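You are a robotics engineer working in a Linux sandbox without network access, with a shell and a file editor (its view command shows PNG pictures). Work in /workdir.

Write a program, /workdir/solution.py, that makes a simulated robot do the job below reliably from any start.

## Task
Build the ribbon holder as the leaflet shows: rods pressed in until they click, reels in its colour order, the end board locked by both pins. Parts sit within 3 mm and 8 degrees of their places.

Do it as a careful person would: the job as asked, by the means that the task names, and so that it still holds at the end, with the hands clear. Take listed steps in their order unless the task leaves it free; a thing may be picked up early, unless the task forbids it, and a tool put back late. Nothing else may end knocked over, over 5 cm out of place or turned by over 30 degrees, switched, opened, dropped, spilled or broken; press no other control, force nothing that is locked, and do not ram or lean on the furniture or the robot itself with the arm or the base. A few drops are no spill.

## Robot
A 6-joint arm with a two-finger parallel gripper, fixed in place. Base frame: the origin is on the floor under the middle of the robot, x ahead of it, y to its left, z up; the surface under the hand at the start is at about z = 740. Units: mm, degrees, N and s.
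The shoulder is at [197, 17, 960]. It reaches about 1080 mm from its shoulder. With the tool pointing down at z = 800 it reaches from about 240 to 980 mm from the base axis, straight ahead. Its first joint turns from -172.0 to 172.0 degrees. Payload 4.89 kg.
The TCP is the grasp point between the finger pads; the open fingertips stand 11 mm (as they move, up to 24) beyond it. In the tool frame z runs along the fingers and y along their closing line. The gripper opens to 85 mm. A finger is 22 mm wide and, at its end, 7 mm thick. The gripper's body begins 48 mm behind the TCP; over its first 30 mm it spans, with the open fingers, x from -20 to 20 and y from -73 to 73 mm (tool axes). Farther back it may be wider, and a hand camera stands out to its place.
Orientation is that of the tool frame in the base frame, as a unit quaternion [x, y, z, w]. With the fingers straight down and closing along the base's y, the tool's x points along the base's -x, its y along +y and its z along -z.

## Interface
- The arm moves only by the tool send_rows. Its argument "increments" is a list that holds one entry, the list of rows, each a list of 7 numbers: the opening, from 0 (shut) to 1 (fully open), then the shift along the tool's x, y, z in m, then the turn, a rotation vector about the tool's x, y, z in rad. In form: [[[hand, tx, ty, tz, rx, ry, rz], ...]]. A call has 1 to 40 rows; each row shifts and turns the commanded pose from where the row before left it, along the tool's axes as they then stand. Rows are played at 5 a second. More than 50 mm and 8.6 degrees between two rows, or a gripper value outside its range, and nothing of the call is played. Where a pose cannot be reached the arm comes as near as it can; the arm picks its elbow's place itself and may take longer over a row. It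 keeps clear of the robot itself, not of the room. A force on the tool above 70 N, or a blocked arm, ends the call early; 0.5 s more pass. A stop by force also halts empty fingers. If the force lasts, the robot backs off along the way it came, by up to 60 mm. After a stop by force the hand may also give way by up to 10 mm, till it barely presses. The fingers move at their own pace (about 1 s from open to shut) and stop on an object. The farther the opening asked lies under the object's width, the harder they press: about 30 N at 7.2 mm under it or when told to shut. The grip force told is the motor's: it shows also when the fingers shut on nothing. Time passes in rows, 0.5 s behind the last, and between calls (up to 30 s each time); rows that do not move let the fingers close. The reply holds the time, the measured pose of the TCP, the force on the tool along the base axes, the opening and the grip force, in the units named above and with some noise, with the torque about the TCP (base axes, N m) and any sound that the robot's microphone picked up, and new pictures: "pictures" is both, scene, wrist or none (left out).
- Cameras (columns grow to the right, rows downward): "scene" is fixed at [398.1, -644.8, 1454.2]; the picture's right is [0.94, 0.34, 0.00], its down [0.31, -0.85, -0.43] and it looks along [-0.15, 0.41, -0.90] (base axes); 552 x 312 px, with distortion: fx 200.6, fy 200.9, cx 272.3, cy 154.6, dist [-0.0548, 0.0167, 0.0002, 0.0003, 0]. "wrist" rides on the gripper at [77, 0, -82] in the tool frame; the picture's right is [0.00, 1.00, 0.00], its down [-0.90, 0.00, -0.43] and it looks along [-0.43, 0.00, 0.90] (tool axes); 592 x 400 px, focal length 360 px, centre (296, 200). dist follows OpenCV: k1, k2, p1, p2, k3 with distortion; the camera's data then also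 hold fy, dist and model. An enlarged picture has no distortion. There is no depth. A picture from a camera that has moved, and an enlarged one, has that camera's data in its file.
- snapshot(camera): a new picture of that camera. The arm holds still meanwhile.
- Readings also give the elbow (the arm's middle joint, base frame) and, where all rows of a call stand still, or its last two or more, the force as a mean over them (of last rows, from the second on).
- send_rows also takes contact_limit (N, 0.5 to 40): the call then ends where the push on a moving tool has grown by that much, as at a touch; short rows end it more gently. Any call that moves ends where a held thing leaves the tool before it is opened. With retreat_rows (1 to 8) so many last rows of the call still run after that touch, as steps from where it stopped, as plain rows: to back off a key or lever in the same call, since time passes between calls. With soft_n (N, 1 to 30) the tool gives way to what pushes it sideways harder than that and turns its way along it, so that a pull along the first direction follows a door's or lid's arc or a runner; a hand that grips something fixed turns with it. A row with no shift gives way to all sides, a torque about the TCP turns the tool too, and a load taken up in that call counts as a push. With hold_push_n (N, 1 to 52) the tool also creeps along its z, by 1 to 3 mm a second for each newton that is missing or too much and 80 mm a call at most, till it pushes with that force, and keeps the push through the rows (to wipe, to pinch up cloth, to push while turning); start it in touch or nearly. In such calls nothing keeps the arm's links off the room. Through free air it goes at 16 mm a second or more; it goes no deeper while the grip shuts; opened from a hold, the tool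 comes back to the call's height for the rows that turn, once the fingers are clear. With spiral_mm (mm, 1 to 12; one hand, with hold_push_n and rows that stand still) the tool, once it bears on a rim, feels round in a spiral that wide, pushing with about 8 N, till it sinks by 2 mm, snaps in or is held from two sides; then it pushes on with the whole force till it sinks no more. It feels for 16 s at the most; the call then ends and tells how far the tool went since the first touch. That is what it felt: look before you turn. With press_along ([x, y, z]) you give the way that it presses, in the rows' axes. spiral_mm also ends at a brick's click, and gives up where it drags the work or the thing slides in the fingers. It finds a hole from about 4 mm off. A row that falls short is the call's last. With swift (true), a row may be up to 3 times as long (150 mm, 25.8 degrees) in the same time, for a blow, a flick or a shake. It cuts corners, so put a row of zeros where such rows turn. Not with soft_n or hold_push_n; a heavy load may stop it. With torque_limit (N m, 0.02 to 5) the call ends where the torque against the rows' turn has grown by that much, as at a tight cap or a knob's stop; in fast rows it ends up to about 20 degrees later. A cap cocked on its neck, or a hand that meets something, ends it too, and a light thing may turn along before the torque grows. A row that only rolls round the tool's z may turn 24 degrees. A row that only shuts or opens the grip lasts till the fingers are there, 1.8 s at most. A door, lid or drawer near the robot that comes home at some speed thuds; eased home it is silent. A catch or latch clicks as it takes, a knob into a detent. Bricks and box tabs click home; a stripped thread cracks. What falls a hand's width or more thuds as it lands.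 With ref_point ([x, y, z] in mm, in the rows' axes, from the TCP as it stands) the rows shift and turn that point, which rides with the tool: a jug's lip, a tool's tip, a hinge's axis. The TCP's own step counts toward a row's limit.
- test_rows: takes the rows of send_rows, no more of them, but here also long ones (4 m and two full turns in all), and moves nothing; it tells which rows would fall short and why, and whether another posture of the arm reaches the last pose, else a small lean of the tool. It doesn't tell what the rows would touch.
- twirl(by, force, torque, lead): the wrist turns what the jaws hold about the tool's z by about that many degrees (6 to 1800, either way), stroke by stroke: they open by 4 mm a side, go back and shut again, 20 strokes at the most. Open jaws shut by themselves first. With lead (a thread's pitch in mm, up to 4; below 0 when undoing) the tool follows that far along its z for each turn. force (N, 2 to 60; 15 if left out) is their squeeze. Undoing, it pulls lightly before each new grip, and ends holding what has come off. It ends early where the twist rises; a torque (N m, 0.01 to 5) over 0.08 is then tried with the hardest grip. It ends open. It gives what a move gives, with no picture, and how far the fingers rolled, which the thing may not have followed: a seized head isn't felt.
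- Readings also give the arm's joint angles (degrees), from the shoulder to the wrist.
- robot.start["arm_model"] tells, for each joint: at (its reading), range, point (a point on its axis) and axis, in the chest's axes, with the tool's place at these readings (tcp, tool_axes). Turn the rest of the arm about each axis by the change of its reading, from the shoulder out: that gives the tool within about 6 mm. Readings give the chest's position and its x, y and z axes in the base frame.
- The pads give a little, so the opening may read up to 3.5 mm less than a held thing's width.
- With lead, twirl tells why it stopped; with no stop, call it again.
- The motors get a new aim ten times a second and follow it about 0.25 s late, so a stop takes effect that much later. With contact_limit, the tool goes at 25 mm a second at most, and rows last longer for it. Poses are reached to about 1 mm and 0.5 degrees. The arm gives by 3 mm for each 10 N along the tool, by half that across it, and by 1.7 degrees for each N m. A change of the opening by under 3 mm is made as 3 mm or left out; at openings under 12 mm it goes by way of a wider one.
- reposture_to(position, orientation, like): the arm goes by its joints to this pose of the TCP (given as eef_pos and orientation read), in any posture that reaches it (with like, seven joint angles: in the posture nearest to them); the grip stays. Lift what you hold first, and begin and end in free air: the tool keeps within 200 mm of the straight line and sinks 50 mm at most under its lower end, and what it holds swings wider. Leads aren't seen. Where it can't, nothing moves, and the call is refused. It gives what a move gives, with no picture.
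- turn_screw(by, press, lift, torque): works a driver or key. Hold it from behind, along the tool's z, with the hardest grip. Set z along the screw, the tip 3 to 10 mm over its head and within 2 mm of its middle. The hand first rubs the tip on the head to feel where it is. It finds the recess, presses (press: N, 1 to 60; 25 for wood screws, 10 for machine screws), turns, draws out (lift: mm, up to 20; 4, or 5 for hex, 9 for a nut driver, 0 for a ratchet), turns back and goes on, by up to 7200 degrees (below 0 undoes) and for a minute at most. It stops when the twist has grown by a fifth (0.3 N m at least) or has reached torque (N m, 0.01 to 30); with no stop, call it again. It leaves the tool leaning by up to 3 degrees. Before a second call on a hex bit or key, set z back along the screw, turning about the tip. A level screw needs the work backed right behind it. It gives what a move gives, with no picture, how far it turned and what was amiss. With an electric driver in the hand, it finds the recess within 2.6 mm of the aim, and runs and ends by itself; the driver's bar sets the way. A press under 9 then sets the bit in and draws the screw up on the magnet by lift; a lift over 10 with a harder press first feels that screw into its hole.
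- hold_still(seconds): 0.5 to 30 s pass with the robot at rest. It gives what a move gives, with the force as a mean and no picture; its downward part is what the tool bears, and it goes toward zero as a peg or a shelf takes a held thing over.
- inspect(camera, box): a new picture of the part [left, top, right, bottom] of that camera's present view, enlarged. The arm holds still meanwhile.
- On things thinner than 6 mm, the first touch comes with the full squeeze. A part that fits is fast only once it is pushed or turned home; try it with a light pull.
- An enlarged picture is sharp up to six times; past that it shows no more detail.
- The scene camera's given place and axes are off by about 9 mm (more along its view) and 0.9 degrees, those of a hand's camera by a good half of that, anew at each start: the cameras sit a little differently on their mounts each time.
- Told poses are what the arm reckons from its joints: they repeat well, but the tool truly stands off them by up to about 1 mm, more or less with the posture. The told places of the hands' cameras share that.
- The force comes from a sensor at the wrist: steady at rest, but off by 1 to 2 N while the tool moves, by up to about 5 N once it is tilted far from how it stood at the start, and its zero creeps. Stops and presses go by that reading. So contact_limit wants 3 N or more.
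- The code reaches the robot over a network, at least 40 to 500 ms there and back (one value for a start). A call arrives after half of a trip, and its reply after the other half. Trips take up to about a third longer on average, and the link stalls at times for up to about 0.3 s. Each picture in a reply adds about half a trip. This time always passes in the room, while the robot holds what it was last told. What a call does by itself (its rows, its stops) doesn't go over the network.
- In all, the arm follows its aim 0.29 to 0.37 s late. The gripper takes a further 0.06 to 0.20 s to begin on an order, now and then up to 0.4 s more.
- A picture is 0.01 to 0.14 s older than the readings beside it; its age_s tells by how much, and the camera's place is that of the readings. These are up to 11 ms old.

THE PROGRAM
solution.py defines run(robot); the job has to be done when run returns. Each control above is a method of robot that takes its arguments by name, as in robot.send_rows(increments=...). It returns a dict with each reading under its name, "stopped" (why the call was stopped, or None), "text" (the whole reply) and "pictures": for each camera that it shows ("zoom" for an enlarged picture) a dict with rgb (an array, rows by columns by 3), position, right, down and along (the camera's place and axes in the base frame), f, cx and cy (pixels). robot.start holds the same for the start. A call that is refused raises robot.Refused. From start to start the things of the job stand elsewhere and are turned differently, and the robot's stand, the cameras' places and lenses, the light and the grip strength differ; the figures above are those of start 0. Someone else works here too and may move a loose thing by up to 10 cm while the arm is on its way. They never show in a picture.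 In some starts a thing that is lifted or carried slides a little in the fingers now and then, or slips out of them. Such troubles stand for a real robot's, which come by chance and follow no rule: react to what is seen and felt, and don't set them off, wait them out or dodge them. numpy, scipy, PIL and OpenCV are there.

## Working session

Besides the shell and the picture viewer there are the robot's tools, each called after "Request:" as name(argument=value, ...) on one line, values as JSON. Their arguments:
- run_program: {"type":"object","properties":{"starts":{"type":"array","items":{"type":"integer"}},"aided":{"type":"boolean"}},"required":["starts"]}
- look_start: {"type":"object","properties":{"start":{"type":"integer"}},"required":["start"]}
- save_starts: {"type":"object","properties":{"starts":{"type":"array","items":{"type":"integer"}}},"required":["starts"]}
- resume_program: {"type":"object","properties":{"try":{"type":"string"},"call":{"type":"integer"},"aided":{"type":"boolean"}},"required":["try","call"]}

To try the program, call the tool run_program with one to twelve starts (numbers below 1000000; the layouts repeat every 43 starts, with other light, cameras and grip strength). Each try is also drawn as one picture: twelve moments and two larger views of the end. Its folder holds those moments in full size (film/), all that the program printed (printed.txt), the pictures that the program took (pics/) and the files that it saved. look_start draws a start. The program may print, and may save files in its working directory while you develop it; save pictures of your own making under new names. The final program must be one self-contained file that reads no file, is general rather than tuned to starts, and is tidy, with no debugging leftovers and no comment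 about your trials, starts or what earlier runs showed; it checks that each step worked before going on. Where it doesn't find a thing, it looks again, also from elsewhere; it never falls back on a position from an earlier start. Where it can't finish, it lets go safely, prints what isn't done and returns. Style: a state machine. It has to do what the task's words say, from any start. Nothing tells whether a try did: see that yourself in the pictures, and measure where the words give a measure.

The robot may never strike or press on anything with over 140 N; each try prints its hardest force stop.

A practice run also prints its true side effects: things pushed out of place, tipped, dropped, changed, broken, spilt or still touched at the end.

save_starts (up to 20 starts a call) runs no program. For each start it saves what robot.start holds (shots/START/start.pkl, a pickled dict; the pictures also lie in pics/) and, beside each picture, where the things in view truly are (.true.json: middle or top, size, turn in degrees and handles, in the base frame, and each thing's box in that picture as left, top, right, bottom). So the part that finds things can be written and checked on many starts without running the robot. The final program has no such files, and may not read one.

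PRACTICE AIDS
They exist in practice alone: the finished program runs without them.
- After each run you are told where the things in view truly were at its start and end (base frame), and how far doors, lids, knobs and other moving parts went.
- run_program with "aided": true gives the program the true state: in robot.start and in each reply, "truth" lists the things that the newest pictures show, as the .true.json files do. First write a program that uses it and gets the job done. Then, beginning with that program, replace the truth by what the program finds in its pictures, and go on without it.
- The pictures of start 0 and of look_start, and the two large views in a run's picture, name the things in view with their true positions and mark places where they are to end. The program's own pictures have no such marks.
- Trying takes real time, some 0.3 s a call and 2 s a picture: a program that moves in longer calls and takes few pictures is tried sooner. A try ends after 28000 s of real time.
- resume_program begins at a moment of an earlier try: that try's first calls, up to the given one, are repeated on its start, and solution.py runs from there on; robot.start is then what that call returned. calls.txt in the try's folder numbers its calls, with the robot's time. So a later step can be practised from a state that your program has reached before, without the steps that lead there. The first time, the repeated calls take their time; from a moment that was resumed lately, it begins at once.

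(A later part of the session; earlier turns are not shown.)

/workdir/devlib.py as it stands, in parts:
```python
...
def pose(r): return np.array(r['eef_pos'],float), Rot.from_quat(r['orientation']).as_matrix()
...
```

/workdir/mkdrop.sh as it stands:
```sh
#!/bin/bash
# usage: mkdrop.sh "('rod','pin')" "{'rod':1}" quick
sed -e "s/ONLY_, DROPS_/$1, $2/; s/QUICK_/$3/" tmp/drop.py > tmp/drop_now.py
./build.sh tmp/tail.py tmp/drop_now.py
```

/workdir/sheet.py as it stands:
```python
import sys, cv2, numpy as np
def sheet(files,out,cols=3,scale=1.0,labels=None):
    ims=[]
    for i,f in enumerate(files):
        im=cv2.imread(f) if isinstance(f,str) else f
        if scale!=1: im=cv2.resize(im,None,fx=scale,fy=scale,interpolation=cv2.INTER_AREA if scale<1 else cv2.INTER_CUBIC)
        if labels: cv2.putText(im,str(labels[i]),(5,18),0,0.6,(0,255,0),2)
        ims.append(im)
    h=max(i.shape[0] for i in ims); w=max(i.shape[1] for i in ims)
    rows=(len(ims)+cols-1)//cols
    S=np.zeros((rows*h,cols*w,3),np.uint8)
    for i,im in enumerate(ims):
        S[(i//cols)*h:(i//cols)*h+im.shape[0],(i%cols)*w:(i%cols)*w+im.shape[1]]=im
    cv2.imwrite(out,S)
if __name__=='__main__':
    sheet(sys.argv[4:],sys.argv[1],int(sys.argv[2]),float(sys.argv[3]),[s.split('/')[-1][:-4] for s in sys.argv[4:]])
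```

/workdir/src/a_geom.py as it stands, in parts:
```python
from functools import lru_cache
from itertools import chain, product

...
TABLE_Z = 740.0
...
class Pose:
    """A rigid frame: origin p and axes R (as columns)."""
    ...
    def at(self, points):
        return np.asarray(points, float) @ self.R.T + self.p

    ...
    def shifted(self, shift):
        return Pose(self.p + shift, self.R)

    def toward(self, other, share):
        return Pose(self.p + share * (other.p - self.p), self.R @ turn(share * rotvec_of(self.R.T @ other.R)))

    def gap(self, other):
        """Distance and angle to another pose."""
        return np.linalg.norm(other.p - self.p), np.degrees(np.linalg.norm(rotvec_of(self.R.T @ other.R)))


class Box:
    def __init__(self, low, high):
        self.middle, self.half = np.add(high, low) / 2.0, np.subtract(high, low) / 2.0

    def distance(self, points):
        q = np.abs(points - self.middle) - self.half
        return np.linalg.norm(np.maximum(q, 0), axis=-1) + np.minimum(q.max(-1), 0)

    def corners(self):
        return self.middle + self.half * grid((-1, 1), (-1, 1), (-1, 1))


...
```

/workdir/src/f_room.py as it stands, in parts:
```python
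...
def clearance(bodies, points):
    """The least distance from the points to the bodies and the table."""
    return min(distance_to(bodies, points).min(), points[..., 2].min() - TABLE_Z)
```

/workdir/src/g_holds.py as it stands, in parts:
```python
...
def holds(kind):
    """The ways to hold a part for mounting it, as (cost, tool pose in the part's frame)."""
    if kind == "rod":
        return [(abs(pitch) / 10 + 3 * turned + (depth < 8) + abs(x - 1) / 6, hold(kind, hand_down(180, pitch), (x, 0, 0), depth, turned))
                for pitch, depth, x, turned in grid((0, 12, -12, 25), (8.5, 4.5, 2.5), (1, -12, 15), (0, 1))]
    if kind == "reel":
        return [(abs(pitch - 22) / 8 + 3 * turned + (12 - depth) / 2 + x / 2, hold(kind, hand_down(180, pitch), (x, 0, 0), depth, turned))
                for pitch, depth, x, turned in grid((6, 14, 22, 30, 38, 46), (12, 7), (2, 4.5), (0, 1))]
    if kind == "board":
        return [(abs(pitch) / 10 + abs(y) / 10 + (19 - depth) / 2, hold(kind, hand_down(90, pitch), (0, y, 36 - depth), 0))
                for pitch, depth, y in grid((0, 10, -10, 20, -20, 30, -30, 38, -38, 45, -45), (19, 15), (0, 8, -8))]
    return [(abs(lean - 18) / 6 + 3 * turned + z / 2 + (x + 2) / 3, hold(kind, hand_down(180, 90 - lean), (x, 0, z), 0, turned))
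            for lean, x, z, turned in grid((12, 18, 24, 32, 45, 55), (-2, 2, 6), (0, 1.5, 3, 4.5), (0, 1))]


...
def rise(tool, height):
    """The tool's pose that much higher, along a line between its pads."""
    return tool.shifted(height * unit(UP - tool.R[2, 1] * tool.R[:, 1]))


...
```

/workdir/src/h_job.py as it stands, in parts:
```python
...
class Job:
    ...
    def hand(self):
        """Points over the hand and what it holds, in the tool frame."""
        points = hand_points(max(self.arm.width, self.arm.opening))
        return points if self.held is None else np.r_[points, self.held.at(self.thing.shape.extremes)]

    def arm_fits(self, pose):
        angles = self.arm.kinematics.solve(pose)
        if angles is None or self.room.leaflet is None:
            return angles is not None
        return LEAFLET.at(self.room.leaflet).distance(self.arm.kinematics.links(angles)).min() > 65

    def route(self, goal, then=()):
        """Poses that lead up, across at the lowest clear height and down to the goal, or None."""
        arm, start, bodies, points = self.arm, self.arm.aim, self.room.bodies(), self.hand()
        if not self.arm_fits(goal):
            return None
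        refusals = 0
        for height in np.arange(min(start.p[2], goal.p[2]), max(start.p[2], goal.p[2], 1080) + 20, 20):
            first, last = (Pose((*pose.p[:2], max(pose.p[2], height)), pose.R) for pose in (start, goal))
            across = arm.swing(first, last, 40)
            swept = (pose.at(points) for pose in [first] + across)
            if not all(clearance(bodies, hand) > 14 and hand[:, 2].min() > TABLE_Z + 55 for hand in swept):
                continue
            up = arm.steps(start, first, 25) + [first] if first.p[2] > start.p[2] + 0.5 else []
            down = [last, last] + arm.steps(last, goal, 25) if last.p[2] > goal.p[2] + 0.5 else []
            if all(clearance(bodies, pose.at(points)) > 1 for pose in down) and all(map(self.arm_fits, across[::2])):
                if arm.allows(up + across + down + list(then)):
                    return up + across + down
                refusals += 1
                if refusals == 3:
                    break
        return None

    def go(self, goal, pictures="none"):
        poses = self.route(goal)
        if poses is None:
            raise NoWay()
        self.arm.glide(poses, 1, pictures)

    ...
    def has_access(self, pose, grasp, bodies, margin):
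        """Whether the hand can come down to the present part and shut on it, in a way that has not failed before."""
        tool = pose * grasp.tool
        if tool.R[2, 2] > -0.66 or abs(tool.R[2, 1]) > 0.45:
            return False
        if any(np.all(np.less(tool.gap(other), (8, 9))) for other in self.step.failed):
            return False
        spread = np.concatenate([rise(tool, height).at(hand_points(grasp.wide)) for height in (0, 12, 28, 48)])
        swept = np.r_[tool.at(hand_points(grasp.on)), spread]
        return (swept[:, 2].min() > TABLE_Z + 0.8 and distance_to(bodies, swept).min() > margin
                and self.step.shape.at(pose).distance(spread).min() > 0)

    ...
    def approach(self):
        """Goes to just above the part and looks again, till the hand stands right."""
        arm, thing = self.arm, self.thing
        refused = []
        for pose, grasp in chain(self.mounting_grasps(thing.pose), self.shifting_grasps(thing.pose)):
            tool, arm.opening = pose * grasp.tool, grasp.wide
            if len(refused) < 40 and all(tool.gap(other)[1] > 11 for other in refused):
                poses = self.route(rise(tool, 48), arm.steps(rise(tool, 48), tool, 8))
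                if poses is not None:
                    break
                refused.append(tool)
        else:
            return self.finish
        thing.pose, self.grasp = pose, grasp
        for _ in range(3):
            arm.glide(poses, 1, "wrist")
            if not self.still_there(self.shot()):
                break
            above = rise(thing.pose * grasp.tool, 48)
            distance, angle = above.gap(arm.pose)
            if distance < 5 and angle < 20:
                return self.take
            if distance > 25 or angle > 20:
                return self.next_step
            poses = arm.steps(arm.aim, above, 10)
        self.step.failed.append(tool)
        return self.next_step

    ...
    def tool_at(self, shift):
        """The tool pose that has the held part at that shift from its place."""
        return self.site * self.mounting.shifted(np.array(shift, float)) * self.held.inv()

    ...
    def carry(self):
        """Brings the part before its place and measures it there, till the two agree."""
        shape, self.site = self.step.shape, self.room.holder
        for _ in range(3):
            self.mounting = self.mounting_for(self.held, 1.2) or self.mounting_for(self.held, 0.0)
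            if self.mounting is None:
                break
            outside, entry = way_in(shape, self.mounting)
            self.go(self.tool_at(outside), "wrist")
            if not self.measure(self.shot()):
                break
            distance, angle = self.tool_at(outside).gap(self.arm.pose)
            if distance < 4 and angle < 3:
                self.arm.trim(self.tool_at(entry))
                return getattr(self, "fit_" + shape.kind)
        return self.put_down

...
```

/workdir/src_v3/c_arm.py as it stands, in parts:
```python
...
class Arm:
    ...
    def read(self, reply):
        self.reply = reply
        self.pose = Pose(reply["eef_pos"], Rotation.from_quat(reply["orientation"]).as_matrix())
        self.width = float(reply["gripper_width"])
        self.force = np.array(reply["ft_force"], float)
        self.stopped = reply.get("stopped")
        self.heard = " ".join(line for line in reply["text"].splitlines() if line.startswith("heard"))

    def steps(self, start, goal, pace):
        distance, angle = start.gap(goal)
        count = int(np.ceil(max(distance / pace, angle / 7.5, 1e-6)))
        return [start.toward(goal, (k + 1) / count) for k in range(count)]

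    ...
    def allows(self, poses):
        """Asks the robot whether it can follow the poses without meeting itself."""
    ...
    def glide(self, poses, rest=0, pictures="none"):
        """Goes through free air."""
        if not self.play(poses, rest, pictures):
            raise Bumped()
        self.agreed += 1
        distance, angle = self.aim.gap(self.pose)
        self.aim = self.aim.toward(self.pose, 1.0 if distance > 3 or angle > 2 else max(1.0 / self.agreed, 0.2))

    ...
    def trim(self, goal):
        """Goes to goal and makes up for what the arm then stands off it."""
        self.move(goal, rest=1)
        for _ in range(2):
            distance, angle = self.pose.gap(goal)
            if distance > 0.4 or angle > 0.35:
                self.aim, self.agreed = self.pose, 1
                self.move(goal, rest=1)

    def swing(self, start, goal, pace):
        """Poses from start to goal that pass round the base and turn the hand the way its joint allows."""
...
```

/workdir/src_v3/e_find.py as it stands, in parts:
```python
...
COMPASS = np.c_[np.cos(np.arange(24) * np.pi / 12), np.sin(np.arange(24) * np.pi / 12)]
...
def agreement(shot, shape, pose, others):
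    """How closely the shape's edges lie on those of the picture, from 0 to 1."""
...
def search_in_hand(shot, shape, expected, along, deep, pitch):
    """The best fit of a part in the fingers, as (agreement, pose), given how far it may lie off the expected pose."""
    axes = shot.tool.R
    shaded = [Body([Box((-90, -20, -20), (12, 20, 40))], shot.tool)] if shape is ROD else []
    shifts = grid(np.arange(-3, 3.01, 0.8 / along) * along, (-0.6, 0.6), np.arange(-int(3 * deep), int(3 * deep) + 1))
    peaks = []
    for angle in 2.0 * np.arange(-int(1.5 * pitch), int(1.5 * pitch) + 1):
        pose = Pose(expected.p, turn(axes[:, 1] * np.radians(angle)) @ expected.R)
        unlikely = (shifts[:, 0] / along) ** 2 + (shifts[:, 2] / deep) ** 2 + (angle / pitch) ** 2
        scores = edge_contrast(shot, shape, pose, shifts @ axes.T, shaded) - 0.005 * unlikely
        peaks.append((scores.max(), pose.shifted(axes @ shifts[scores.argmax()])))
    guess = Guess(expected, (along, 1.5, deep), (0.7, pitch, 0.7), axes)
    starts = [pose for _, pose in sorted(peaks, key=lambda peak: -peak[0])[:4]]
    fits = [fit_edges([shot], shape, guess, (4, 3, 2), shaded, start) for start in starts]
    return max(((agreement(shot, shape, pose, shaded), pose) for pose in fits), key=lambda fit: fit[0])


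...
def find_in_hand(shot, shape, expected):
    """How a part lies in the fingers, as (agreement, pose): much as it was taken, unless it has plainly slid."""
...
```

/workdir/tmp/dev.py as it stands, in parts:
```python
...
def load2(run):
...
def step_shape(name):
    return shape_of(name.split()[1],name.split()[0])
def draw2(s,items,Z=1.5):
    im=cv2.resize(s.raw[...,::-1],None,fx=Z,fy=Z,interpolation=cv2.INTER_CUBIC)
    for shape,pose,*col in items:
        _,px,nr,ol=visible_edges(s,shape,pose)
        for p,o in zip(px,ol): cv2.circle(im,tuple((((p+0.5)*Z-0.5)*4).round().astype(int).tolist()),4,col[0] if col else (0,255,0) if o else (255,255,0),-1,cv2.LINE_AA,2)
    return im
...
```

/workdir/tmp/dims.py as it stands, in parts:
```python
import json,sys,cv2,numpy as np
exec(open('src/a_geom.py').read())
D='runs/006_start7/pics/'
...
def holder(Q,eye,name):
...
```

View /workdir/runs/027_start30/pics/036_wrist.png

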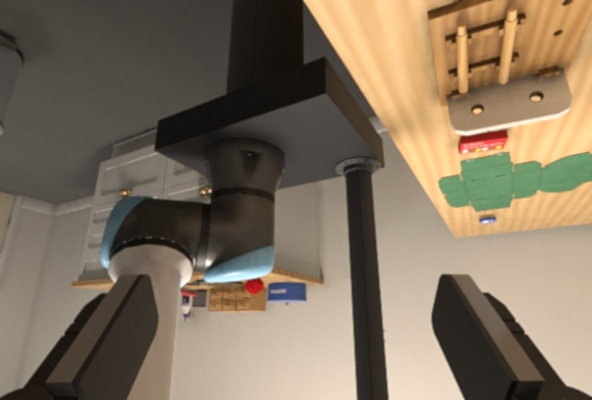

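```bash
cd /workdir && python3 - <<'E'
def sub(f,a,b,cnt=1):
    s=open(f).read(); assert s.count(a)>=1,(f,a); open(f,'w').write(s.replace(a,b,cnt))
def between(f,a,b,new):
    s=open(f).read(); i=s.index(a); j=s.index(b,i); open(f,'w').write(s[:i]+new+s[j:])
f='src/h_job.py'
between(f,'    def route(self','    def go(self','''    def paths(self, goal, detour):
        """Yields clear ways up, across and down to the goal, the lowest first. A detour turns the hand over the holder."""
        arm, start, bodies, points = self.arm, self.arm.aim, self.room.bodies(), self.hand()
        over_holder = [Pose(self.room.holder.at((100, -60, 260)), pose.R) for pose in (start, goal)]
        for height in np.arange(min(start.p[2], goal.p[2]), max(start.p[2], goal.p[2], 1080) + 20, 20):
            first, last = (Pose((*pose.p[:2], max(pose.p[2], height)), pose.R) for pose in (start, goal))
            stops = [first] + over_holder * detour + [last]
            across = [pose for a, b in zip(stops, stops[1:]) for pose in arm.swing(a, b, 40)]
            swept = (pose.at(points) for pose in [first] + across)
            if all(clearance(bodies, hand) > 14 and hand[:, 2].min() > TABLE_Z + 55 for hand in swept):
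                up = arm.steps(start, first, 25) + [first] if first.p[2] > start.p[2] + 0.5 else []
                down = [last, last] + arm.steps(last, goal, 25) if last.p[2] > goal.p[2] + 0.5 else []
                if all(clearance(bodies, pose.at(points)) > 1 for pose in down) and all(map(self.arm_fits, across[::2])):
                    yield up + across + down

    def route(self, goal, then=()):
        """Poses that lead to the goal and that the robot can follow, with those that come then; or None."""
        paths = chain(islice(self.paths(goal, False), 2), islice(self.paths(goal, True), 1)) if self.arm_fits(goal) else ()
        return next((poses for poses in paths if self.arm.allows(poses + list(then))), None)

''')
sub(f,'''            if len(refused) < 40 and all(tool.gap(other)[1] > 11 for other in refused):
                poses = self.route(rise(tool, 48), arm.steps(rise(tool, 48), tool, 8))
''','''            if len(refused) < 90 and not any(tool.near(other, 25, 6) for other in refused):
                leeway = [rise(tool, height).shifted(6 * np.r_[way, 0]) for height in (0, 30, 60) for way in COMPASS[::6]]
                poses = self.route(rise(tool, 48), leeway)
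''')
sub(f,"any(np.all(np.less(tool.gap(other), (8, 9))) for other","any(tool.near(other, 8, 9) for other")
sub(f,'''            distance, angle = above.gap(arm.pose)
            if distance < 5 and angle < 20:
                return self.take
            if distance > 25 or angle > 20:
''','''            if above.near(arm.pose, 5, 20):
                return self.take
            if not above.near(arm.pose, 25, 20):
''')
sub(f,'''            distance, angle = self.tool_at(outside).gap(self.arm.pose)
            if distance < 4 and angle < 3:
''','''            if self.tool_at(outside).near(self.arm.pose, 4, 3):
''')
f='src/c_arm.py'
sub(f,'''        distance, angle = self.aim.gap(self.pose)
        self.aim = self.aim.toward(self.pose, 1.0 if distance > 3 or angle > 2 else max(1.0 / self.agreed, 0.2))''','''        self.aim = self.aim.toward(self.pose, max(1.0 / self.agreed, 0.2) if self.aim.near(self.pose, 3, 2) else 1.0)''')
sub(f,'''            distance, angle = self.pose.gap(goal)
            if distance > 0.4 or angle > 0.35:
''','''            if not self.pose.near(goal, 0.4, 0.35):
''')
f='src/a_geom.py'
sub(f,'chain, product','chain, islice, product')
sub(f,'''

class Box:''','''
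    def near(self, other, distance, angle):
        return bool(np.all(np.less_equal(self.gap(other), (distance, angle))))


class Box:''')
E
./build.sh; grep -A75 "DROP end board" runs/025_start35/trace.txt | grep -v refused | cut -c1-215; grep -A32 "DROP near pin" runs/025_start31/trace.txt | grep -v refused| cut -c1-215
```

```text
   NOTE DROP end board row 16 of 31 [252.3   8.  113. ] 
   EXC Slipped None 
[270s c150] after_slip end board
     rows 10 lim 15 tcp [253.    7.8 199.2] off None F [-0.  -0.2 -0.9] w 0.0  []
[274s c152] next_step end board
[274s c152] search end board
     discover board white (array([292.2, -31.7,  36.6]), 3, array([-0.1, -0. , 57.3])) true-est [-1.   1.1  0.6] tilt 90
[286s c158] next_step end board
[286s c158] locate end board
     confirm True board [291.8 -32.1  36.8] moved [0.6 0.1] axis [ 0.  -0.1 57.3] true-est [-0.6  1.4  0.3] tilt 90
[292s c160] approach end board
     confirm True board [291.8 -31.5  36.5] moved [0.7 0.3] axis [  0.    0.4 -57.3] true-est [-0.6  0.9  0.7] tilt 90
     grasp NOTE pinch 72 85 tcp [302.9 -32.6  43.5] z [-7.   0.7 -7.1] y [ -0.9 -10.   -0.1]
[296s c162] take end board
     rows 10 lim 5 tcp [303.2 -32.7  43.8] off None F [-2.  -3.6 -1.5] w 85.2  []
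     rows 6 lim 20 tcp [303.  -32.8  65.4] off [180.5 -31.8   7.9] F [-2.1 -3.7 -2.5] w 71.9  []
[303s c166] put_down end board
     measure 0.62 shift [-1.1 -0.5  0.9] turn [-0.2 -0.3 -0.3] holder [-0.  0. -0.] w 71.9 true-est [-0.9 -0.2  0.9] tilt 90
     rows 20 lim 4 tcp [ 212.3 -150.1   89.9] off [ 108.7 -149.5   27. ] F [0.4 1.3 1.4] w 71.9 stopped in row 17: the force on the tool changed by as much as was ask []
[322s c175] next_step end board
[322s c175] locate end board
     confirm True board [ 219.4 -149.9   77.7] moved [0.7 0.6] axis [57.3  0.3  0. ] true-est [-0.9  0.5  0.1] tilt 90
[326s c177] approach end board
     confirm True board [ 219.5 -149.5   77.4] moved [0.5 0.5] axis [-57.3   0.2  -0. ] true-est [-0.9  0.1  0.4] tilt 90
     grasp mounts 12 30 tcp [ 219.3 -183.9   94.6] z [ 0.   7.1 -7.1] y [10. -0.  0.]
[332s c179] take end board
     rows 10 lim 5 tcp [ 219.6 -183.9   93.9] off None F [-2.6 -2.7 -1.7] w 29.4  []
     rows 6 lim 20 tcp [ 219.6 -183.8  116.4] off [ 108.7 -149.4   49.9] F [-2.5 -2.5 -2.9] w 12.1  []
[340s c183] carry end board
     measure 0.55 shift [-2.2  0.2 -0.9] turn [ 0.1 13.  -0.1] holder [-0.4 -0.  -0.1] w 12.1 true-est [-0.2  0.9 -2.9] tilt 0
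     measure 0.39 shift [-1.5  0.1  0.1] turn [ 0.  -0.2 -0.1] holder [-0.4 -0.6 -0.8] w 12.1 true-est [ 0.1 -1.2 -3.6] tilt 13
[359s c190] fit_board end board
     rows 15 lim 4 tcp [136.7 -24.5  81.6] off [25.7  1.3  6.3] F [-3.1 -3.8 -3.5] w 12.1 stopped in row 4: the force on the tool changed by as much as was aske []
     rows 8 lim 10 tcp [129.7 -25.5  82.6] off [18.7  0.4  0. ] F [-2.6 -3.4 -2.5] w 12.1 stopped in row 5: the force on the tool changed by as much as was aske []
[368s c197] back_off end board
     rows 3 lim 20 tcp [137.  -24.9  82.9] off [25.6  0.9  0.3] F [-3.1 -3.8 -1.9] w 12.1  []
[370s c198] carry end board
     measure 0.37 shift [ 0.4  0.3 -0.9] turn [ 0.2  0.5 -0.2] holder [-0.4 -0.6 -0.9] w 12.1 true-est [ 0.9 -4.6  1.2] tilt 1
[377s c203] fit_board end board
     rows 16 lim 4 tcp [136.9 -25.3  82.6] off [25.7 -0.3  0.3] F [-2.8 -3.5 -1.1] w 12.1 stopped in row 10: the force on the tool changed by as much as was ask []
     rows 8 lim 10 tcp [129.1 -25.   82.6] off [18.3  0.1  0. ] F [-1.2 -3.9 -2.5] w 12.1 stopped in row 5: the force on the tool changed by as much as was aske []
[388s c210] back_off end board
     rows 3 lim 20 tcp [137.2 -25.5  82.8] off [26.2 -0.5  0.2] F [-3.  -3.6 -2. ] w 12.1  []
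[390s c211] carry end board
     measure 0.52 shift [ 1.6 -0.4 -2.9] turn [-0.   0.8 -0.2] holder [-0.6 -0.5 -0.7] w 12.1 true-est [ 0.1 -1.   0.9] tilt 0
[395s c214] fit_board end board
     rows 15 lim 4 tcp [136.9 -21.9  82.6] off [26.3 -0.2  0.1] F [-2.6 -4.  -3.1] w 12.1 stopped in row 10: the force on the tool changed by as much as was ask []
     rows 8 lim 10 tcp [110.6 -21.1  82.7] off [ 0.2  0.8 -0.1] F [-2.5 -2.6 -2.1] w 12.1  []
[406s c221] let_go end board
[411s c224] check end board
     proud 0.4 true-est [-0.7 -0.8  0.2] tilt 0
[415s c226] next_step end board
[415s c226] locate far pin
     confirm False pin [205.1  -4.8  18.9] moved [0. 0.] axis [ 0.1 -0.4 57.3] true-est [-20.9 -12.2  -9.7] tilt 87
[418s c228] next_step far pin
[418s c228] search far pin
     discover pin red (array([184.2, -17.3,   7.6]), 3, array([-39.1, -41.9,  -0.2])) true-est [0.1 0.3 1.6] tilt 87
[430s c234] next_step far pin
[430s c234] locate far pin
     confirm True pin [184.8 -17.2   9. ] moved [1.5 0.5] axis [-39.5 -41.5  -0.2] true-est [-0.5  0.2  0.2] tilt 87
[437s c236] approach far pin
     confirm True pin [184.8 -16.5   9.2] moved [0.8 1.4] axis [-38.5 -42.5  -0.1] true-est [-0.5 -0.5 -0.1] tilt 87
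     grasp NOTE pinch 17 30 tcp [188.9 -11.9  31. ] z [-2.5 -2.8 -9.3] y [ 7.4 -6.7 -0. ]
[443s c238] take far pin
     rows 10 lim 5 tcp [189.1 -11.2  31.3] off None F [-0.3 -0.8  0.3] w 30.4  []
     rows 6 lim 20 tcp [189.  -11.5  53.3] off [ 74.1 -16.  -18.2] F [-0.4 -0.2 -0.4] w 16.4  []
[451s c242] put_down far pin
     measure 0.84 shift [ 0.3  0.1 -1.4] turn [ 0.  -0.9  0.1] holder [-0.6 -0.   0.4] w 16.4 true-est [-1.9 -1.1 -1.8] tilt 87
     rows 20 lim 4 tcp [ 224.2 -146.6   31. ] off [ 110.  -150.4  -40.6] F [-0.  -0.9  0.2] w 16.4 stopped in row 15: the force on the tool changed by as much as was ask []
[466s c251] next_step far pin
[466s c251] locate far pin
     confirm True pin [ 219.3 -151.1    8.5] moved [1.4 1.9] axis [-42.  -38.9  -0.2] true-est [-0.7  0.9  0.2] tilt 87
[471s c253] approach far pin
     confirm True pin [ 219.4 -149.9    8.3] moved [1.2 1.3] axis [-41.1 -39.9  -0.2] true-est [-0.8 -0.3  0.4] tilt 87
     grasp mounts 17 34 tcp [ 205.6 -163.4   25.5] z [ 5.1  4.9 -7. ] y [-7.   7.2  0. ]
[475s c255] take far pin
   NOTE DROP near pin row 4 of 17 [249.7  32.4 103.5] 
   EXC Slipped None 
[476s c231] after_slip near pin
     rows 10 lim 15 tcp [259.7  32.4 170.8] off None F [-0.3 -0.6 -0.2] w 0.0  []
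[481s c233] next_step near pin
[481s c233] search near pin
     discover pin red (array([334.1, 104.2,   8.9]), 3, array([-34.6, -45.7,   0. ])) true-est [-0.4 -0.   0.3] tilt 87
[497s c239] next_step near pin
[497s c239] locate near pin
     confirm True pin [334.  104.1   8.9] moved [0.1 1. ] axis [-35.4 -45.   -0.1] true-est [-0.4  0.1  0.3] tilt 87
[505s c241] approach near pin
     confirm True pin [333.9 104.7   8.6] moved [0.7 0.9] axis [-34.9 -45.5   0.4] true-est [-0.3 -0.5  0.6] tilt 87
     grasp mounts 17 34 tcp [322.2  89.5  26. ] z [ 4.3  5.6 -7.1] y [-7.9  6.1 -0. ]
[509s c243] take near pin
     rows 10 lim 5 tcp [322.1  89.2  26.1] off None F [-0.2 -0.  -0.1] w 34.1  []
     rows 6 lim 20 tcp [322.1  89.2  47.8] off [206.9 166.7   5.9] F [-0.2  0.4 -1.6] w 17.7  []
[518s c247] carry near pin
     measure 0.87 shift [-1.1  0.1  1.5] turn [-0.1  1.3 -0.2] holder [-0.2 -0.   0. ] w 17.7 true-est [-0.6  0.3  2.2] tilt 4
[529s c252] fit_pin near pin
     rows 15 lim 8 tcp [143.8 -61.4  53.3] off [-0.2  0.7  7.1] F [-1.2 -0.1 -1.2] w 17.7 stopped in row 10: the force on the tool changed by as much as was ask []
[532s c253] back_off near pin
     rows 3 lim 20 tcp [143.  -60.5  61.7] off [-0.9  1.6 15.5] F [-1.1 -0.  -1.2] w 17.7  []
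[534s c254] carry near pin
     measure 0.94 shift [-0.2  0.1  0. ] turn [-0.   0.5 -0. ] holder [-0.   0.2  0.1] w 17.7 true-est [-0.1 -0.7  2.6] tilt 2
[543s c259] fit_pin near pin
     rows 15 lim 8 tcp [144.1 -61.8  44.1] off [ 0.2 -0.1 -2.4] F [-0.3 -0.6  6.7] w 17.7  []
[546s c260] let_go near pin
[552s c263] check near pin
     proud -1.8 true-est [-0.2 -0.  -0.6] tilt 0
[558s c265] next_step near pin
[558s c265] finish 
     rows 13 lim 10 tcp [133.  -62.2 200.4] off None F [-0.8 -0.3 -0.2] w 25.5  []
[562s c266] report 
```

```bash
cd /workdir && cat > tmp/v1.py <<'E'
exec(open('/workdir/tmp/dev.py').read())
run,step,tags=sys.argv[1],sys.argv[2],sys.argv[3].split(',')
S=load2(run); ims=[]
for s in S:
    if s.step==step and s.tag in tags:
        shape=step_shape(step); items=[]
        if s.held:
            t0=time.process_time(); share,pose=find_in_hand(s,shape,s.tool*s.held); items=[(shape,s.tool*s.held,(0,0,255)),(shape,pose)]
            print(s.log['call'],round(share,2),'prior',round(agreement(s,shape,s.tool*s.held,[]),2),np.round(search_in_hand(s,shape,s.tool*s.held,4,.6,.5)[0],2),(s.tool*s.held).gap(pose))
        else: items=[(sh,p) for sh,p,m in s.things if sh is shape]
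        ims.append(draw2(s,items,1.2))
ims=ims[:6]
while len(ims)%2: ims.append(ims[0]*0)
cv2.imwrite('/workdir/tmp/v.png',np.vstack([np.hstack(ims[i:i+2]) for i in range(0,len(ims),2)]))
E
OMP_NUM_THREADS=1 python3 tmp/v1.py 025_start35 "end board" carry,put_down
```

```text
168 0.62 prior 0.25 0.62 (np.float64(1.516080500062846), np.float64(0.44652918600008246))
185 0.55 prior 0.51 0.33 (np.float64(2.3744096757882387), np.float64(12.99368350110299))
187 0.39 prior 0.3 0.39 (np.float64(1.489862578902684), np.float64(0.25246618277584215))
200 0.37 prior 0.02 0.37 (np.float64(1.0853790070909888), np.float64(0.5783710016993169))
213 0.52 prior 0.26 0.52 (np.float64(3.3627928602255794), np.float64(0.8649191615171533))
```

View /workdir/tmp/v.png

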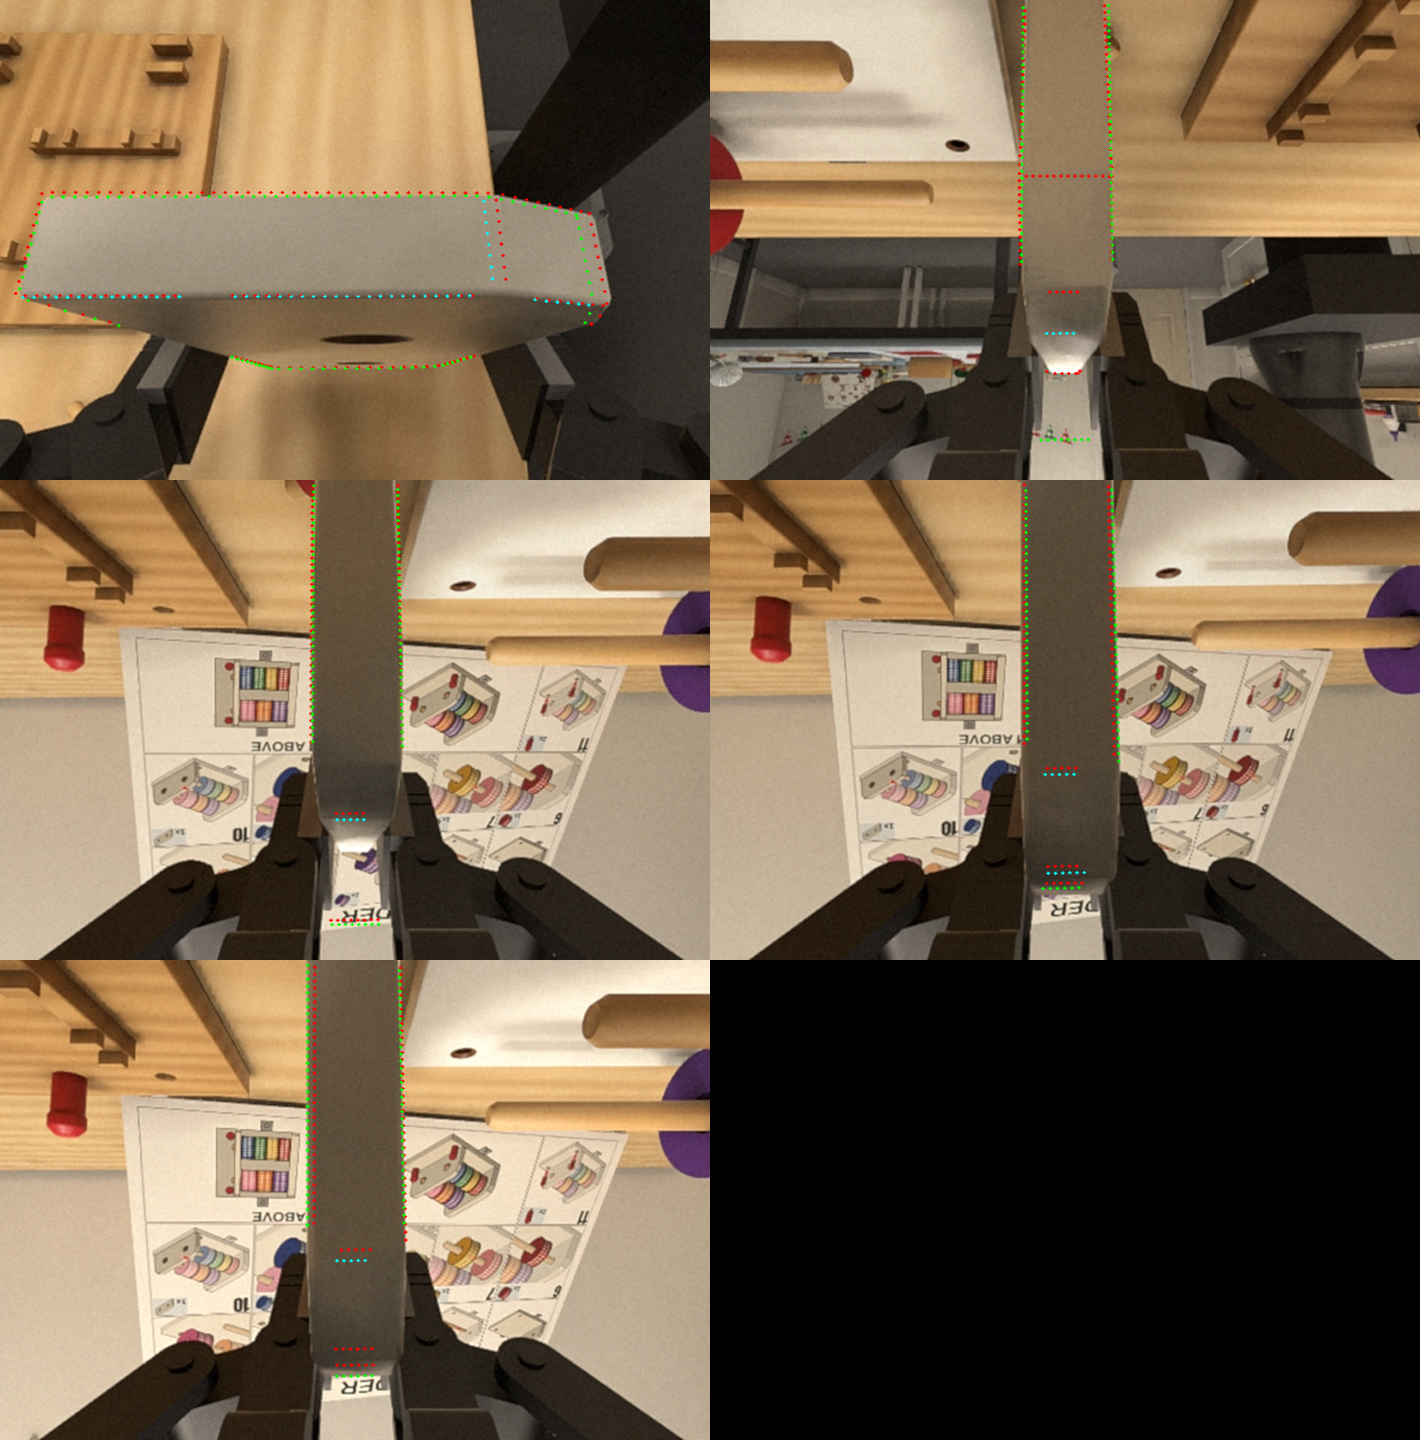

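```bash
cd /workdir && python3 - <<'E'
def sub(f,a,b,cnt=1):
    s=open(f).read(); assert s.count(a)>=1,(f,a); open(f,'w').write(s.replace(a,b,cnt))
sub('src/g_holds.py','(abs(pitch) / 10 + abs(y) / 10 + (19 - depth) / 2,','(max(pitch / 4, -pitch / 10) + abs(y) / 10 + (19 - depth) / 2,')
sub('src/e_find.py','    starts = [pose for _, pose in sorted(peaks, key=lambda peak: -peak[0])[:4]]','    starts = [expected] + [pose for _, pose in sorted(peaks, key=lambda peak: -peak[0])[:4]]')
E
OMP_NUM_THREADS=1 python3 tmp/v1.py 025_start35 "end board" carry; ./mkdrop.sh "('rod','board')" "{'board':0}" 0;  grep -A12 "DROP end board" runs/025_start29/trace.txt | grep -v refused| cut -c1-215; grep -B3 -A3 "gave up" runs/025_start29/trace.txt | cut -c1-200
```

```text
185 0.64 prior 0.51 0.64 (np.float64(0.6364868718809785), np.float64(0.6393618582856533))
187 0.39 prior 0.3 0.39 (np.float64(1.489862578902684), np.float64(0.25246618277584215))
200 0.4 prior 0.02 0.4 (np.float64(4.806452234609308), np.float64(0.6461496533389264))
213 0.52 prior 0.26 0.52 (np.float64(3.3627928602255794), np.float64(0.8649191615171533))
   NOTE DROP end board row 20 of 38 [227.1 -21.7 112.9] 
   EXC Slipped None 
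[375s c171] after_slip end board
     rows 10 lim 15 tcp [228.  -21.1 199.4] off None F [ 0.4 -0.2 -0.6] w 0.0  []
[380s c173] next_step end board
[380s c173] search end board
     discover board white (array([242.4,  22.7,   5.7]), 3, array([-0.2, -0.1, 57.3])) true-est [-1.  -0.8  1.2] tilt 90
[393s c179] next_step end board
[393s c179] locate end board
     confirm True board [242.5  22.2   6.6] moved [1.1 0.3] axis [-0.1  0.2 57.3] true-est [-1.  -0.2  0.2] tilt 90
[399s c181] approach end board
[399s c181] finish end board
   NOTE gave up end board
     confirm True board [242.5  22.2   6.6] moved [1.1 0.3] axis [-0.1  0.2 57.3] true-est [-1.  -0.2  0.2] tilt 90
[399s c181] approach end board
[399s c181] finish end board
   NOTE gave up end board
[399s c181] next_step end board
[399s c181] locate far pin
     confirm True pin [187.8  77.8  22.3] moved [1.1 0.3] axis [ 0.1 -0.5 57.3] true-est [-0.4 -0.  -0.3] tilt 0
```

Request:
run_program(starts=[30,15,0,33,39,73], aided=true)

```text
start 30: the program ran to its end; ended at 289 s after 189 calls; force stops 0; side effects: none; picture: runs/028_start30/film.png
truly, at the start (base frame, mm): locking pin middle [227.0, -561.0, 761.0], turned -86.0 degrees; locking pin middle [63.0, -653.0, 761.0], turned 71.0 degrees; end board middle [-2.0, -432.0, 791.0], turned 175.0 degrees; red ribbon reel middle [663.0, -522.0, 776.0], turned 68.0 degrees; yellow ribbon reel middle [587.0, -411.0, 776.0], turned 68.0 degrees; green ribbon reel middle [721.0, -537.0, 776.0], turned 68.0 degrees; blue ribbon reel middle [657.0, -429.0, 776.0], turned 68.0 degrees; purple ribbon reel middle [545.0, -491.0, 776.0], turned 68.0 degrees; orange ribbon reel middle [726.0, -447.0, 776.0], turned 68.0 degrees; pink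 ribbon reel middle [606.0, -507.0, 776.0], turned 68.0 degrees; holder rod middle [101.0, -387.0, 771.0], turned -7.0 degrees; holder rod middle [97.0, -439.0, 771.0], turned -7.0 degrees; reel cradle middle [645.0, -472.0, 748.0], turned 165.0 degrees
truly, at the end (base frame, mm): locking pin middle [227.0, -561.0, 761.0], turned -86.0 degrees; locking pin middle [63.0, -653.0, 761.0], turned 71.0 degrees; end board middle [338.0, -475.0, 790.0], turned 0.0 degrees; red ribbon reel middle [663.0, -522.0, 776.0], turned 68.0 degrees; yellow ribbon reel middle [587.0, -411.0, 776.0], turned 68.0 degrees; green ribbon reel middle [721.0, -537.0, 776.0], turned 68.0 degrees; blue ribbon reel middle [657.0, -429.0, 776.0], turned 68.0 degrees; purple ribbon reel middle [545.0, -491.0, 776.0], turned 68.0 degrees; orange ribbon reel middle [726.0, -447.0, 776.0], turned 68.0 degrees; pink ribbon reel middle [606.0, -507.0, 776.0], turned 68.0 degrees; holder rod middle [393.0, -437.0, 792.0], turned 89.0 degrees; holder rod middle [393.0, -513.0, 792.0], turned -89.0 degrees; ribbon holder leaflet middle [404.0, -749.0, 873.0], turned -180.0 degrees; rod rest middle [70.0, -438.0, 755.0], turned 175.0 degrees; reel cradle middle [645.0, -472.0, 748.0], turned 165.0 degrees
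The ribbon holder is built.

start 15: the program ran to its end; ended at 144 s after 106 calls; force stops 0; side effects: none; picture: runs/028_start15/film.png
truly, at the start (base frame, mm): locking pin middle [257.0, -508.0, 761.0], turned -46.0 degrees; locking pin middle [14.0, -664.0, 766.0], turned 156.0 degrees; end board middle [-39.0, -576.0, 791.0], turned 156.0 degrees; red ribbon reel middle [667.0, -555.0, 776.0], turned 90.0 degrees; yellow ribbon reel middle [554.0, -481.0, 776.0], turned 90.0 degrees; green ribbon reel middle [727.0, -547.0, 776.0], turned 90.0 degrees; blue ribbon reel middle [626.0, -472.0, 776.0], turned 90.0 degrees; purple ribbon reel middle [546.0, -571.0, 776.0], turned 90.0 degrees; orange ribbon reel middle [697.0, -462.0, 776.0], turned 90.0 degrees; pink ribbon reel middle [609.0, -563.0, 776.0], turned 90.0 degrees; holder rod middle [73.0, -567.0, 771.0], turned -25.0 degrees; holder rod middle [52.0, -615.0, 771.0], turned -25.0 degrees; rod rest middle [27.0, -606.0, 755.0], turned 156.0 degrees
truly, at the end (base frame, mm): locking pin middle [257.0, -508.0, 761.0], turned -46.0 degrees; locking pin middle [14.0, -664.0, 766.0], turned 156.0 degrees; end board middle [338.0, -576.0, 790.0], turned 180.0 degrees; red ribbon reel middle [667.0, -555.0, 776.0], turned 90.0 degrees; yellow ribbon reel middle [554.0, -481.0, 776.0], turned 90.0 degrees; green ribbon reel middle [727.0, -547.0, 776.0], turned 90.0 degrees; blue ribbon reel middle [626.0, -472.0, 776.0], turned 90.0 degrees; purple ribbon reel middle [546.0, -571.0, 776.0], turned 90.0 degrees; orange ribbon reel middle [697.0, -462.0, 776.0], turned 90.0 degrees; pink ribbon reel middle [609.0, -563.0, 776.0], turned 90.0 degrees; holder rod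 middle [393.0, -537.0, 792.0], turned -89.0 degrees; holder rod middle [393.0, -613.0, 792.0], turned 77.0 degrees; ribbon holder leaflet middle [499.0, -820.0, 873.0], turned -164.0 degrees; rod rest middle [27.0, -606.0, 755.0], turned 156.0 degrees; reel cradle middle [632.0, -515.0, 748.0], turned -172.0 degrees
The ribbon holder is built.

start 0: the program ran to its end; ended at 144 s after 121 calls; force stops 0; side effects: none; picture: runs/028_start0/film.png
truly, at the start (base frame, mm): locking pin middle [241.0, -489.0, 761.0], turned -150.0 degrees; locking pin middle [248.0, -654.0, 761.0], turned -146.0 degrees; end board middle [-2.0, -504.0, 791.0], turned 178.0 degrees; red ribbon reel middle [672.0, -581.0, 776.0], turned 63.0 degrees; yellow ribbon reel middle [605.0, -464.0, 776.0], turned 63.0 degrees; green ribbon reel middle [729.0, -601.0, 776.0], turned 63.0 degrees; blue ribbon reel middle [673.0, -488.0, 776.0], turned 63.0 degrees; purple ribbon reel middle [557.0, -541.0, 776.0], turned 63.0 degrees; orange ribbon reel middle [741.0, -512.0, 776.0], turned 63.0 degrees; pink ribbon reel middle [616.0, -562.0, 776.0], turned 63.0 degrees; holder rod middle [98.0, -453.0, 771.0], turned -4.0 degrees; holder rod middle [96.0, -505.0, 771.0], turned -4.0 degrees; rod rest middle [70.0, -506.0, 755.0], turned 178.0 degrees; ribbon holder leaflet middle [289.0, -874.0, 873.0], turned 179.0 degrees
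truly, at the end (base frame, mm): locking pin middle [248.0, -654.0, 761.0], turned -146.0 degrees; end board middle [338.0, -576.0, 790.0], turned 180.0 degrees; red ribbon reel middle [672.0, -581.0, 776.0], turned 63.0 degrees; yellow ribbon reel middle [605.0, -464.0, 776.0], turned 63.0 degrees; green ribbon reel middle [729.0, -601.0, 776.0], turned 63.0 degrees; blue ribbon reel middle [673.0, -488.0, 776.0], turned 63.0 degrees; purple ribbon reel middle [557.0, -541.0, 776.0], turned 63.0 degrees; orange ribbon reel middle [741.0, -512.0, 776.0], turned 63.0 degrees; pink ribbon reel middle [616.0, -562.0, 776.0], turned 63.0 degrees; holder rod middle [393.0, -537.0, 792.0], turned -86.0 degrees; holder rod middle [393.0, -613.0, 792.0], turned -89.0 degrees; ribbon holder leaflet middle [289.0, -874.0, 873.0], turned 179.0 degrees; rod rest middle [70.0, -506.0, 755.0], turned 178.0 degrees; reel cradle middle [658.0, -530.0, 748.0], turned 161.0 degrees
The ribbon holder is built.

start 33: the program ran to its end; ended at 149 s after 89 calls; force stops 0; side effects: none; picture: runs/028_start33/film.png
truly, at the start (base frame, mm): locking pin middle [165.0, -532.0, 766.0], turned -179.0 degrees; locking pin middle [122.0, -617.0, 761.0], turned 107.0 degrees; end board middle [30.0, -477.0, 791.0], turned -179.0 degrees; red ribbon reel middle [707.0, -481.0, 776.0], turned 89.0 degrees; yellow ribbon reel middle [596.0, -406.0, 776.0], turned 89.0 degrees; green ribbon reel middle [767.0, -474.0, 776.0], turned 89.0 degrees; blue ribbon reel middle [667.0, -397.0, 776.0], turned 89.0 degrees; purple ribbon reel middle [586.0, -495.0, 776.0], turned 89.0 degrees; orange ribbon reel middle [739.0, -389.0, 776.0], turned 89.0 degrees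; pink ribbon reel middle [649.0, -488.0, 776.0], turned 89.0 degrees; holder rod middle [127.0, -421.0, 771.0], turned 0.0 degrees; holder rod middle [128.0, -473.0, 771.0], turned 0.0 degrees; rod rest middle [102.0, -475.0, 755.0], turned -179.0 degrees
truly, at the end (base frame, mm): locking pin middle [165.0, -532.0, 766.0], turned -179.0 degrees; locking pin middle [122.0, -617.0, 761.0], turned 107.0 degrees; end board middle [338.0, -525.0, 790.0], turned 0.0 degrees; red ribbon reel middle [707.0, -481.0, 776.0], turned 89.0 degrees; yellow ribbon reel middle [596.0, -406.0, 776.0], turned 89.0 degrees; green ribbon reel middle [767.0, -474.0, 776.0], turned 89.0 degrees; blue ribbon reel middle [667.0, -397.0, 776.0], turned 89.0 degrees; purple ribbon reel middle [586.0, -495.0, 776.0], turned 89.0 degrees; orange ribbon reel middle [739.0, -389.0, 776.0], turned 89.0 degrees; pink ribbon reel middle [649.0, -488.0, 776.0], turned 89.0 degrees; holder rod middle [393.0, -487.0, 792.0], turned 90.0 degrees; holder rod middle [393.0, -563.0, 792.0], turned 72.0 degrees; rod rest middle [102.0, -475.0, 755.0], turned -179.0 degrees; ribbon holder leaflet middle [354.0, -817.0, 873.0], turned 174.0 degrees; reel cradle middle [673.0, -441.0, 748.0], turned -173.0 degrees
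The ribbon holder is built.

start 39: the program ran to its end; ended at 155 s after 97 calls; force stops 0; side effects: none; picture: runs/028_start39/film.png
truly, at the start (base frame, mm): locking pin middle [251.0, -575.0, 761.0], turned 14.0 degrees; locking pin middle [93.0, -575.0, 766.0], turned -164.0 degrees; end board middle [-4.0, -542.0, 791.0], turned -164.0 degrees; red ribbon reel middle [646.0, -537.0, 776.0], turned 95.0 degrees; yellow ribbon reel middle [527.0, -473.0, 776.0], turned 95.0 degrees; green ribbon reel middle [705.0, -524.0, 776.0], turned 95.0 degrees; blue ribbon reel middle [598.0, -457.0, 776.0], turned 95.0 degrees; purple ribbon reel middle [527.0, -563.0, 776.0], turned 95.0 degrees; orange ribbon reel middle [668.0, -442.0, 776.0], turned 95.0 degrees; pink ribbon reel middle [588.0, -550.0, 776.0], turned 95.0 degrees; holder rod middle [76.0, -463.0, 771.0], turned 15.0 degrees; holder rod middle [90.0, -513.0, 771.0], turned 15.0 degrees; rod rest middle [65.0, -522.0, 755.0], turned -164.0 degrees; pom-pom packet middle [-205.0, -495.0, 749.0], turned -102.0 degrees
truly, at the end (base frame, mm): locking pin middle [251.0, -575.0, 761.0], turned 14.0 degrees; end board middle [339.0, -576.0, 790.0], turned -180.0 degrees; red ribbon reel middle [646.0, -537.0, 776.0], turned 95.0 degrees; yellow ribbon reel middle [527.0, -473.0, 776.0], turned 95.0 degrees; green ribbon reel middle [705.0, -524.0, 776.0], turned 95.0 degrees; blue ribbon reel middle [598.0, -457.0, 776.0], turned 95.0 degrees; purple ribbon reel middle [527.0, -563.0, 776.0], turned 95.0 degrees; orange ribbon reel middle [668.0, -442.0, 776.0], turned 95.0 degrees; pink ribbon reel middle [588.0, -550.0, 776.0], turned 95.0 degrees; holder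 rod middle [393.0, -537.0, 792.0], turned 69.0 degrees; holder rod middle [393.0, -613.0, 792.0], turned 87.0 degrees; ribbon holder leaflet middle [271.0, -819.0, 873.0], turned 173.0 degrees; reel cradle middle [607.0, -500.0, 748.0], turned -167.0 degrees
The ribbon holder is built.

start 73: the program ran to its end; ended at 172 s after 121 calls; force stops 0; side effects: none; picture: runs/028_start73/film.png
truly, at the start (base frame, mm): locking pin middle [227.0, -561.0, 761.0], turned -86.0 degrees; locking pin middle [63.0, -653.0, 761.0], turned 71.0 degrees; end board middle [-2.0, -432.0, 791.0], turned 175.0 degrees; red ribbon reel middle [663.0, -522.0, 776.0], turned 68.0 degrees; yellow ribbon reel middle [587.0, -411.0, 776.0], turned 68.0 degrees; green ribbon reel middle [721.0, -537.0, 776.0], turned 68.0 degrees; blue ribbon reel middle [657.0, -429.0, 776.0], turned 68.0 degrees; purple ribbon reel middle [545.0, -491.0, 776.0], turned 68.0 degrees; orange ribbon reel middle [726.0, -447.0, 776.0], turned 68.0 degrees; pink ribbon reel middle [606.0, -507.0, 776.0], turned 68.0 degrees; holder rod middle [101.0, -387.0, 771.0], turned -7.0 degrees; holder rod middle [97.0, -439.0, 771.0], turned -7.0 degrees; reel cradle middle [645.0, -472.0, 748.0], turned 165.0 degrees
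truly, at the end (base frame, mm): locking pin middle [227.0, -561.0, 761.0], turned -86.0 degrees; locking pin middle [63.0, -653.0, 761.0], turned 71.0 degrees; end board middle [338.0, -475.0, 790.0], turned 0.0 degrees; red ribbon reel middle [663.0, -522.0, 776.0], turned 68.0 degrees; yellow ribbon reel middle [587.0, -411.0, 776.0], turned 68.0 degrees; green ribbon reel middle [721.0, -537.0, 776.0], turned 68.0 degrees; blue ribbon reel middle [657.0, -429.0, 776.0], turned 68.0 degrees; purple ribbon reel middle [545.0, -491.0, 776.0], turned 68.0 degrees; orange ribbon reel middle [726.0, -447.0, 776.0], turned 68.0 degrees; pink ribbon reel middle [606.0, -507.0, 776.0], turned 68.0 degrees; holder rod middle [393.0, -437.0, 792.0], turned -84.0 degrees; holder rod middle [393.0, -513.0, 792.0], turned -90.0 degrees; ribbon holder leaflet middle [404.0, -749.0, 873.0], turned -180.0 degrees; rod rest middle [70.0, -439.0, 755.0], turned 175.0 degrees; reel cradle middle [645.0, -472.0, 748.0], turned 165.0 degrees
The ribbon holder is built.
```

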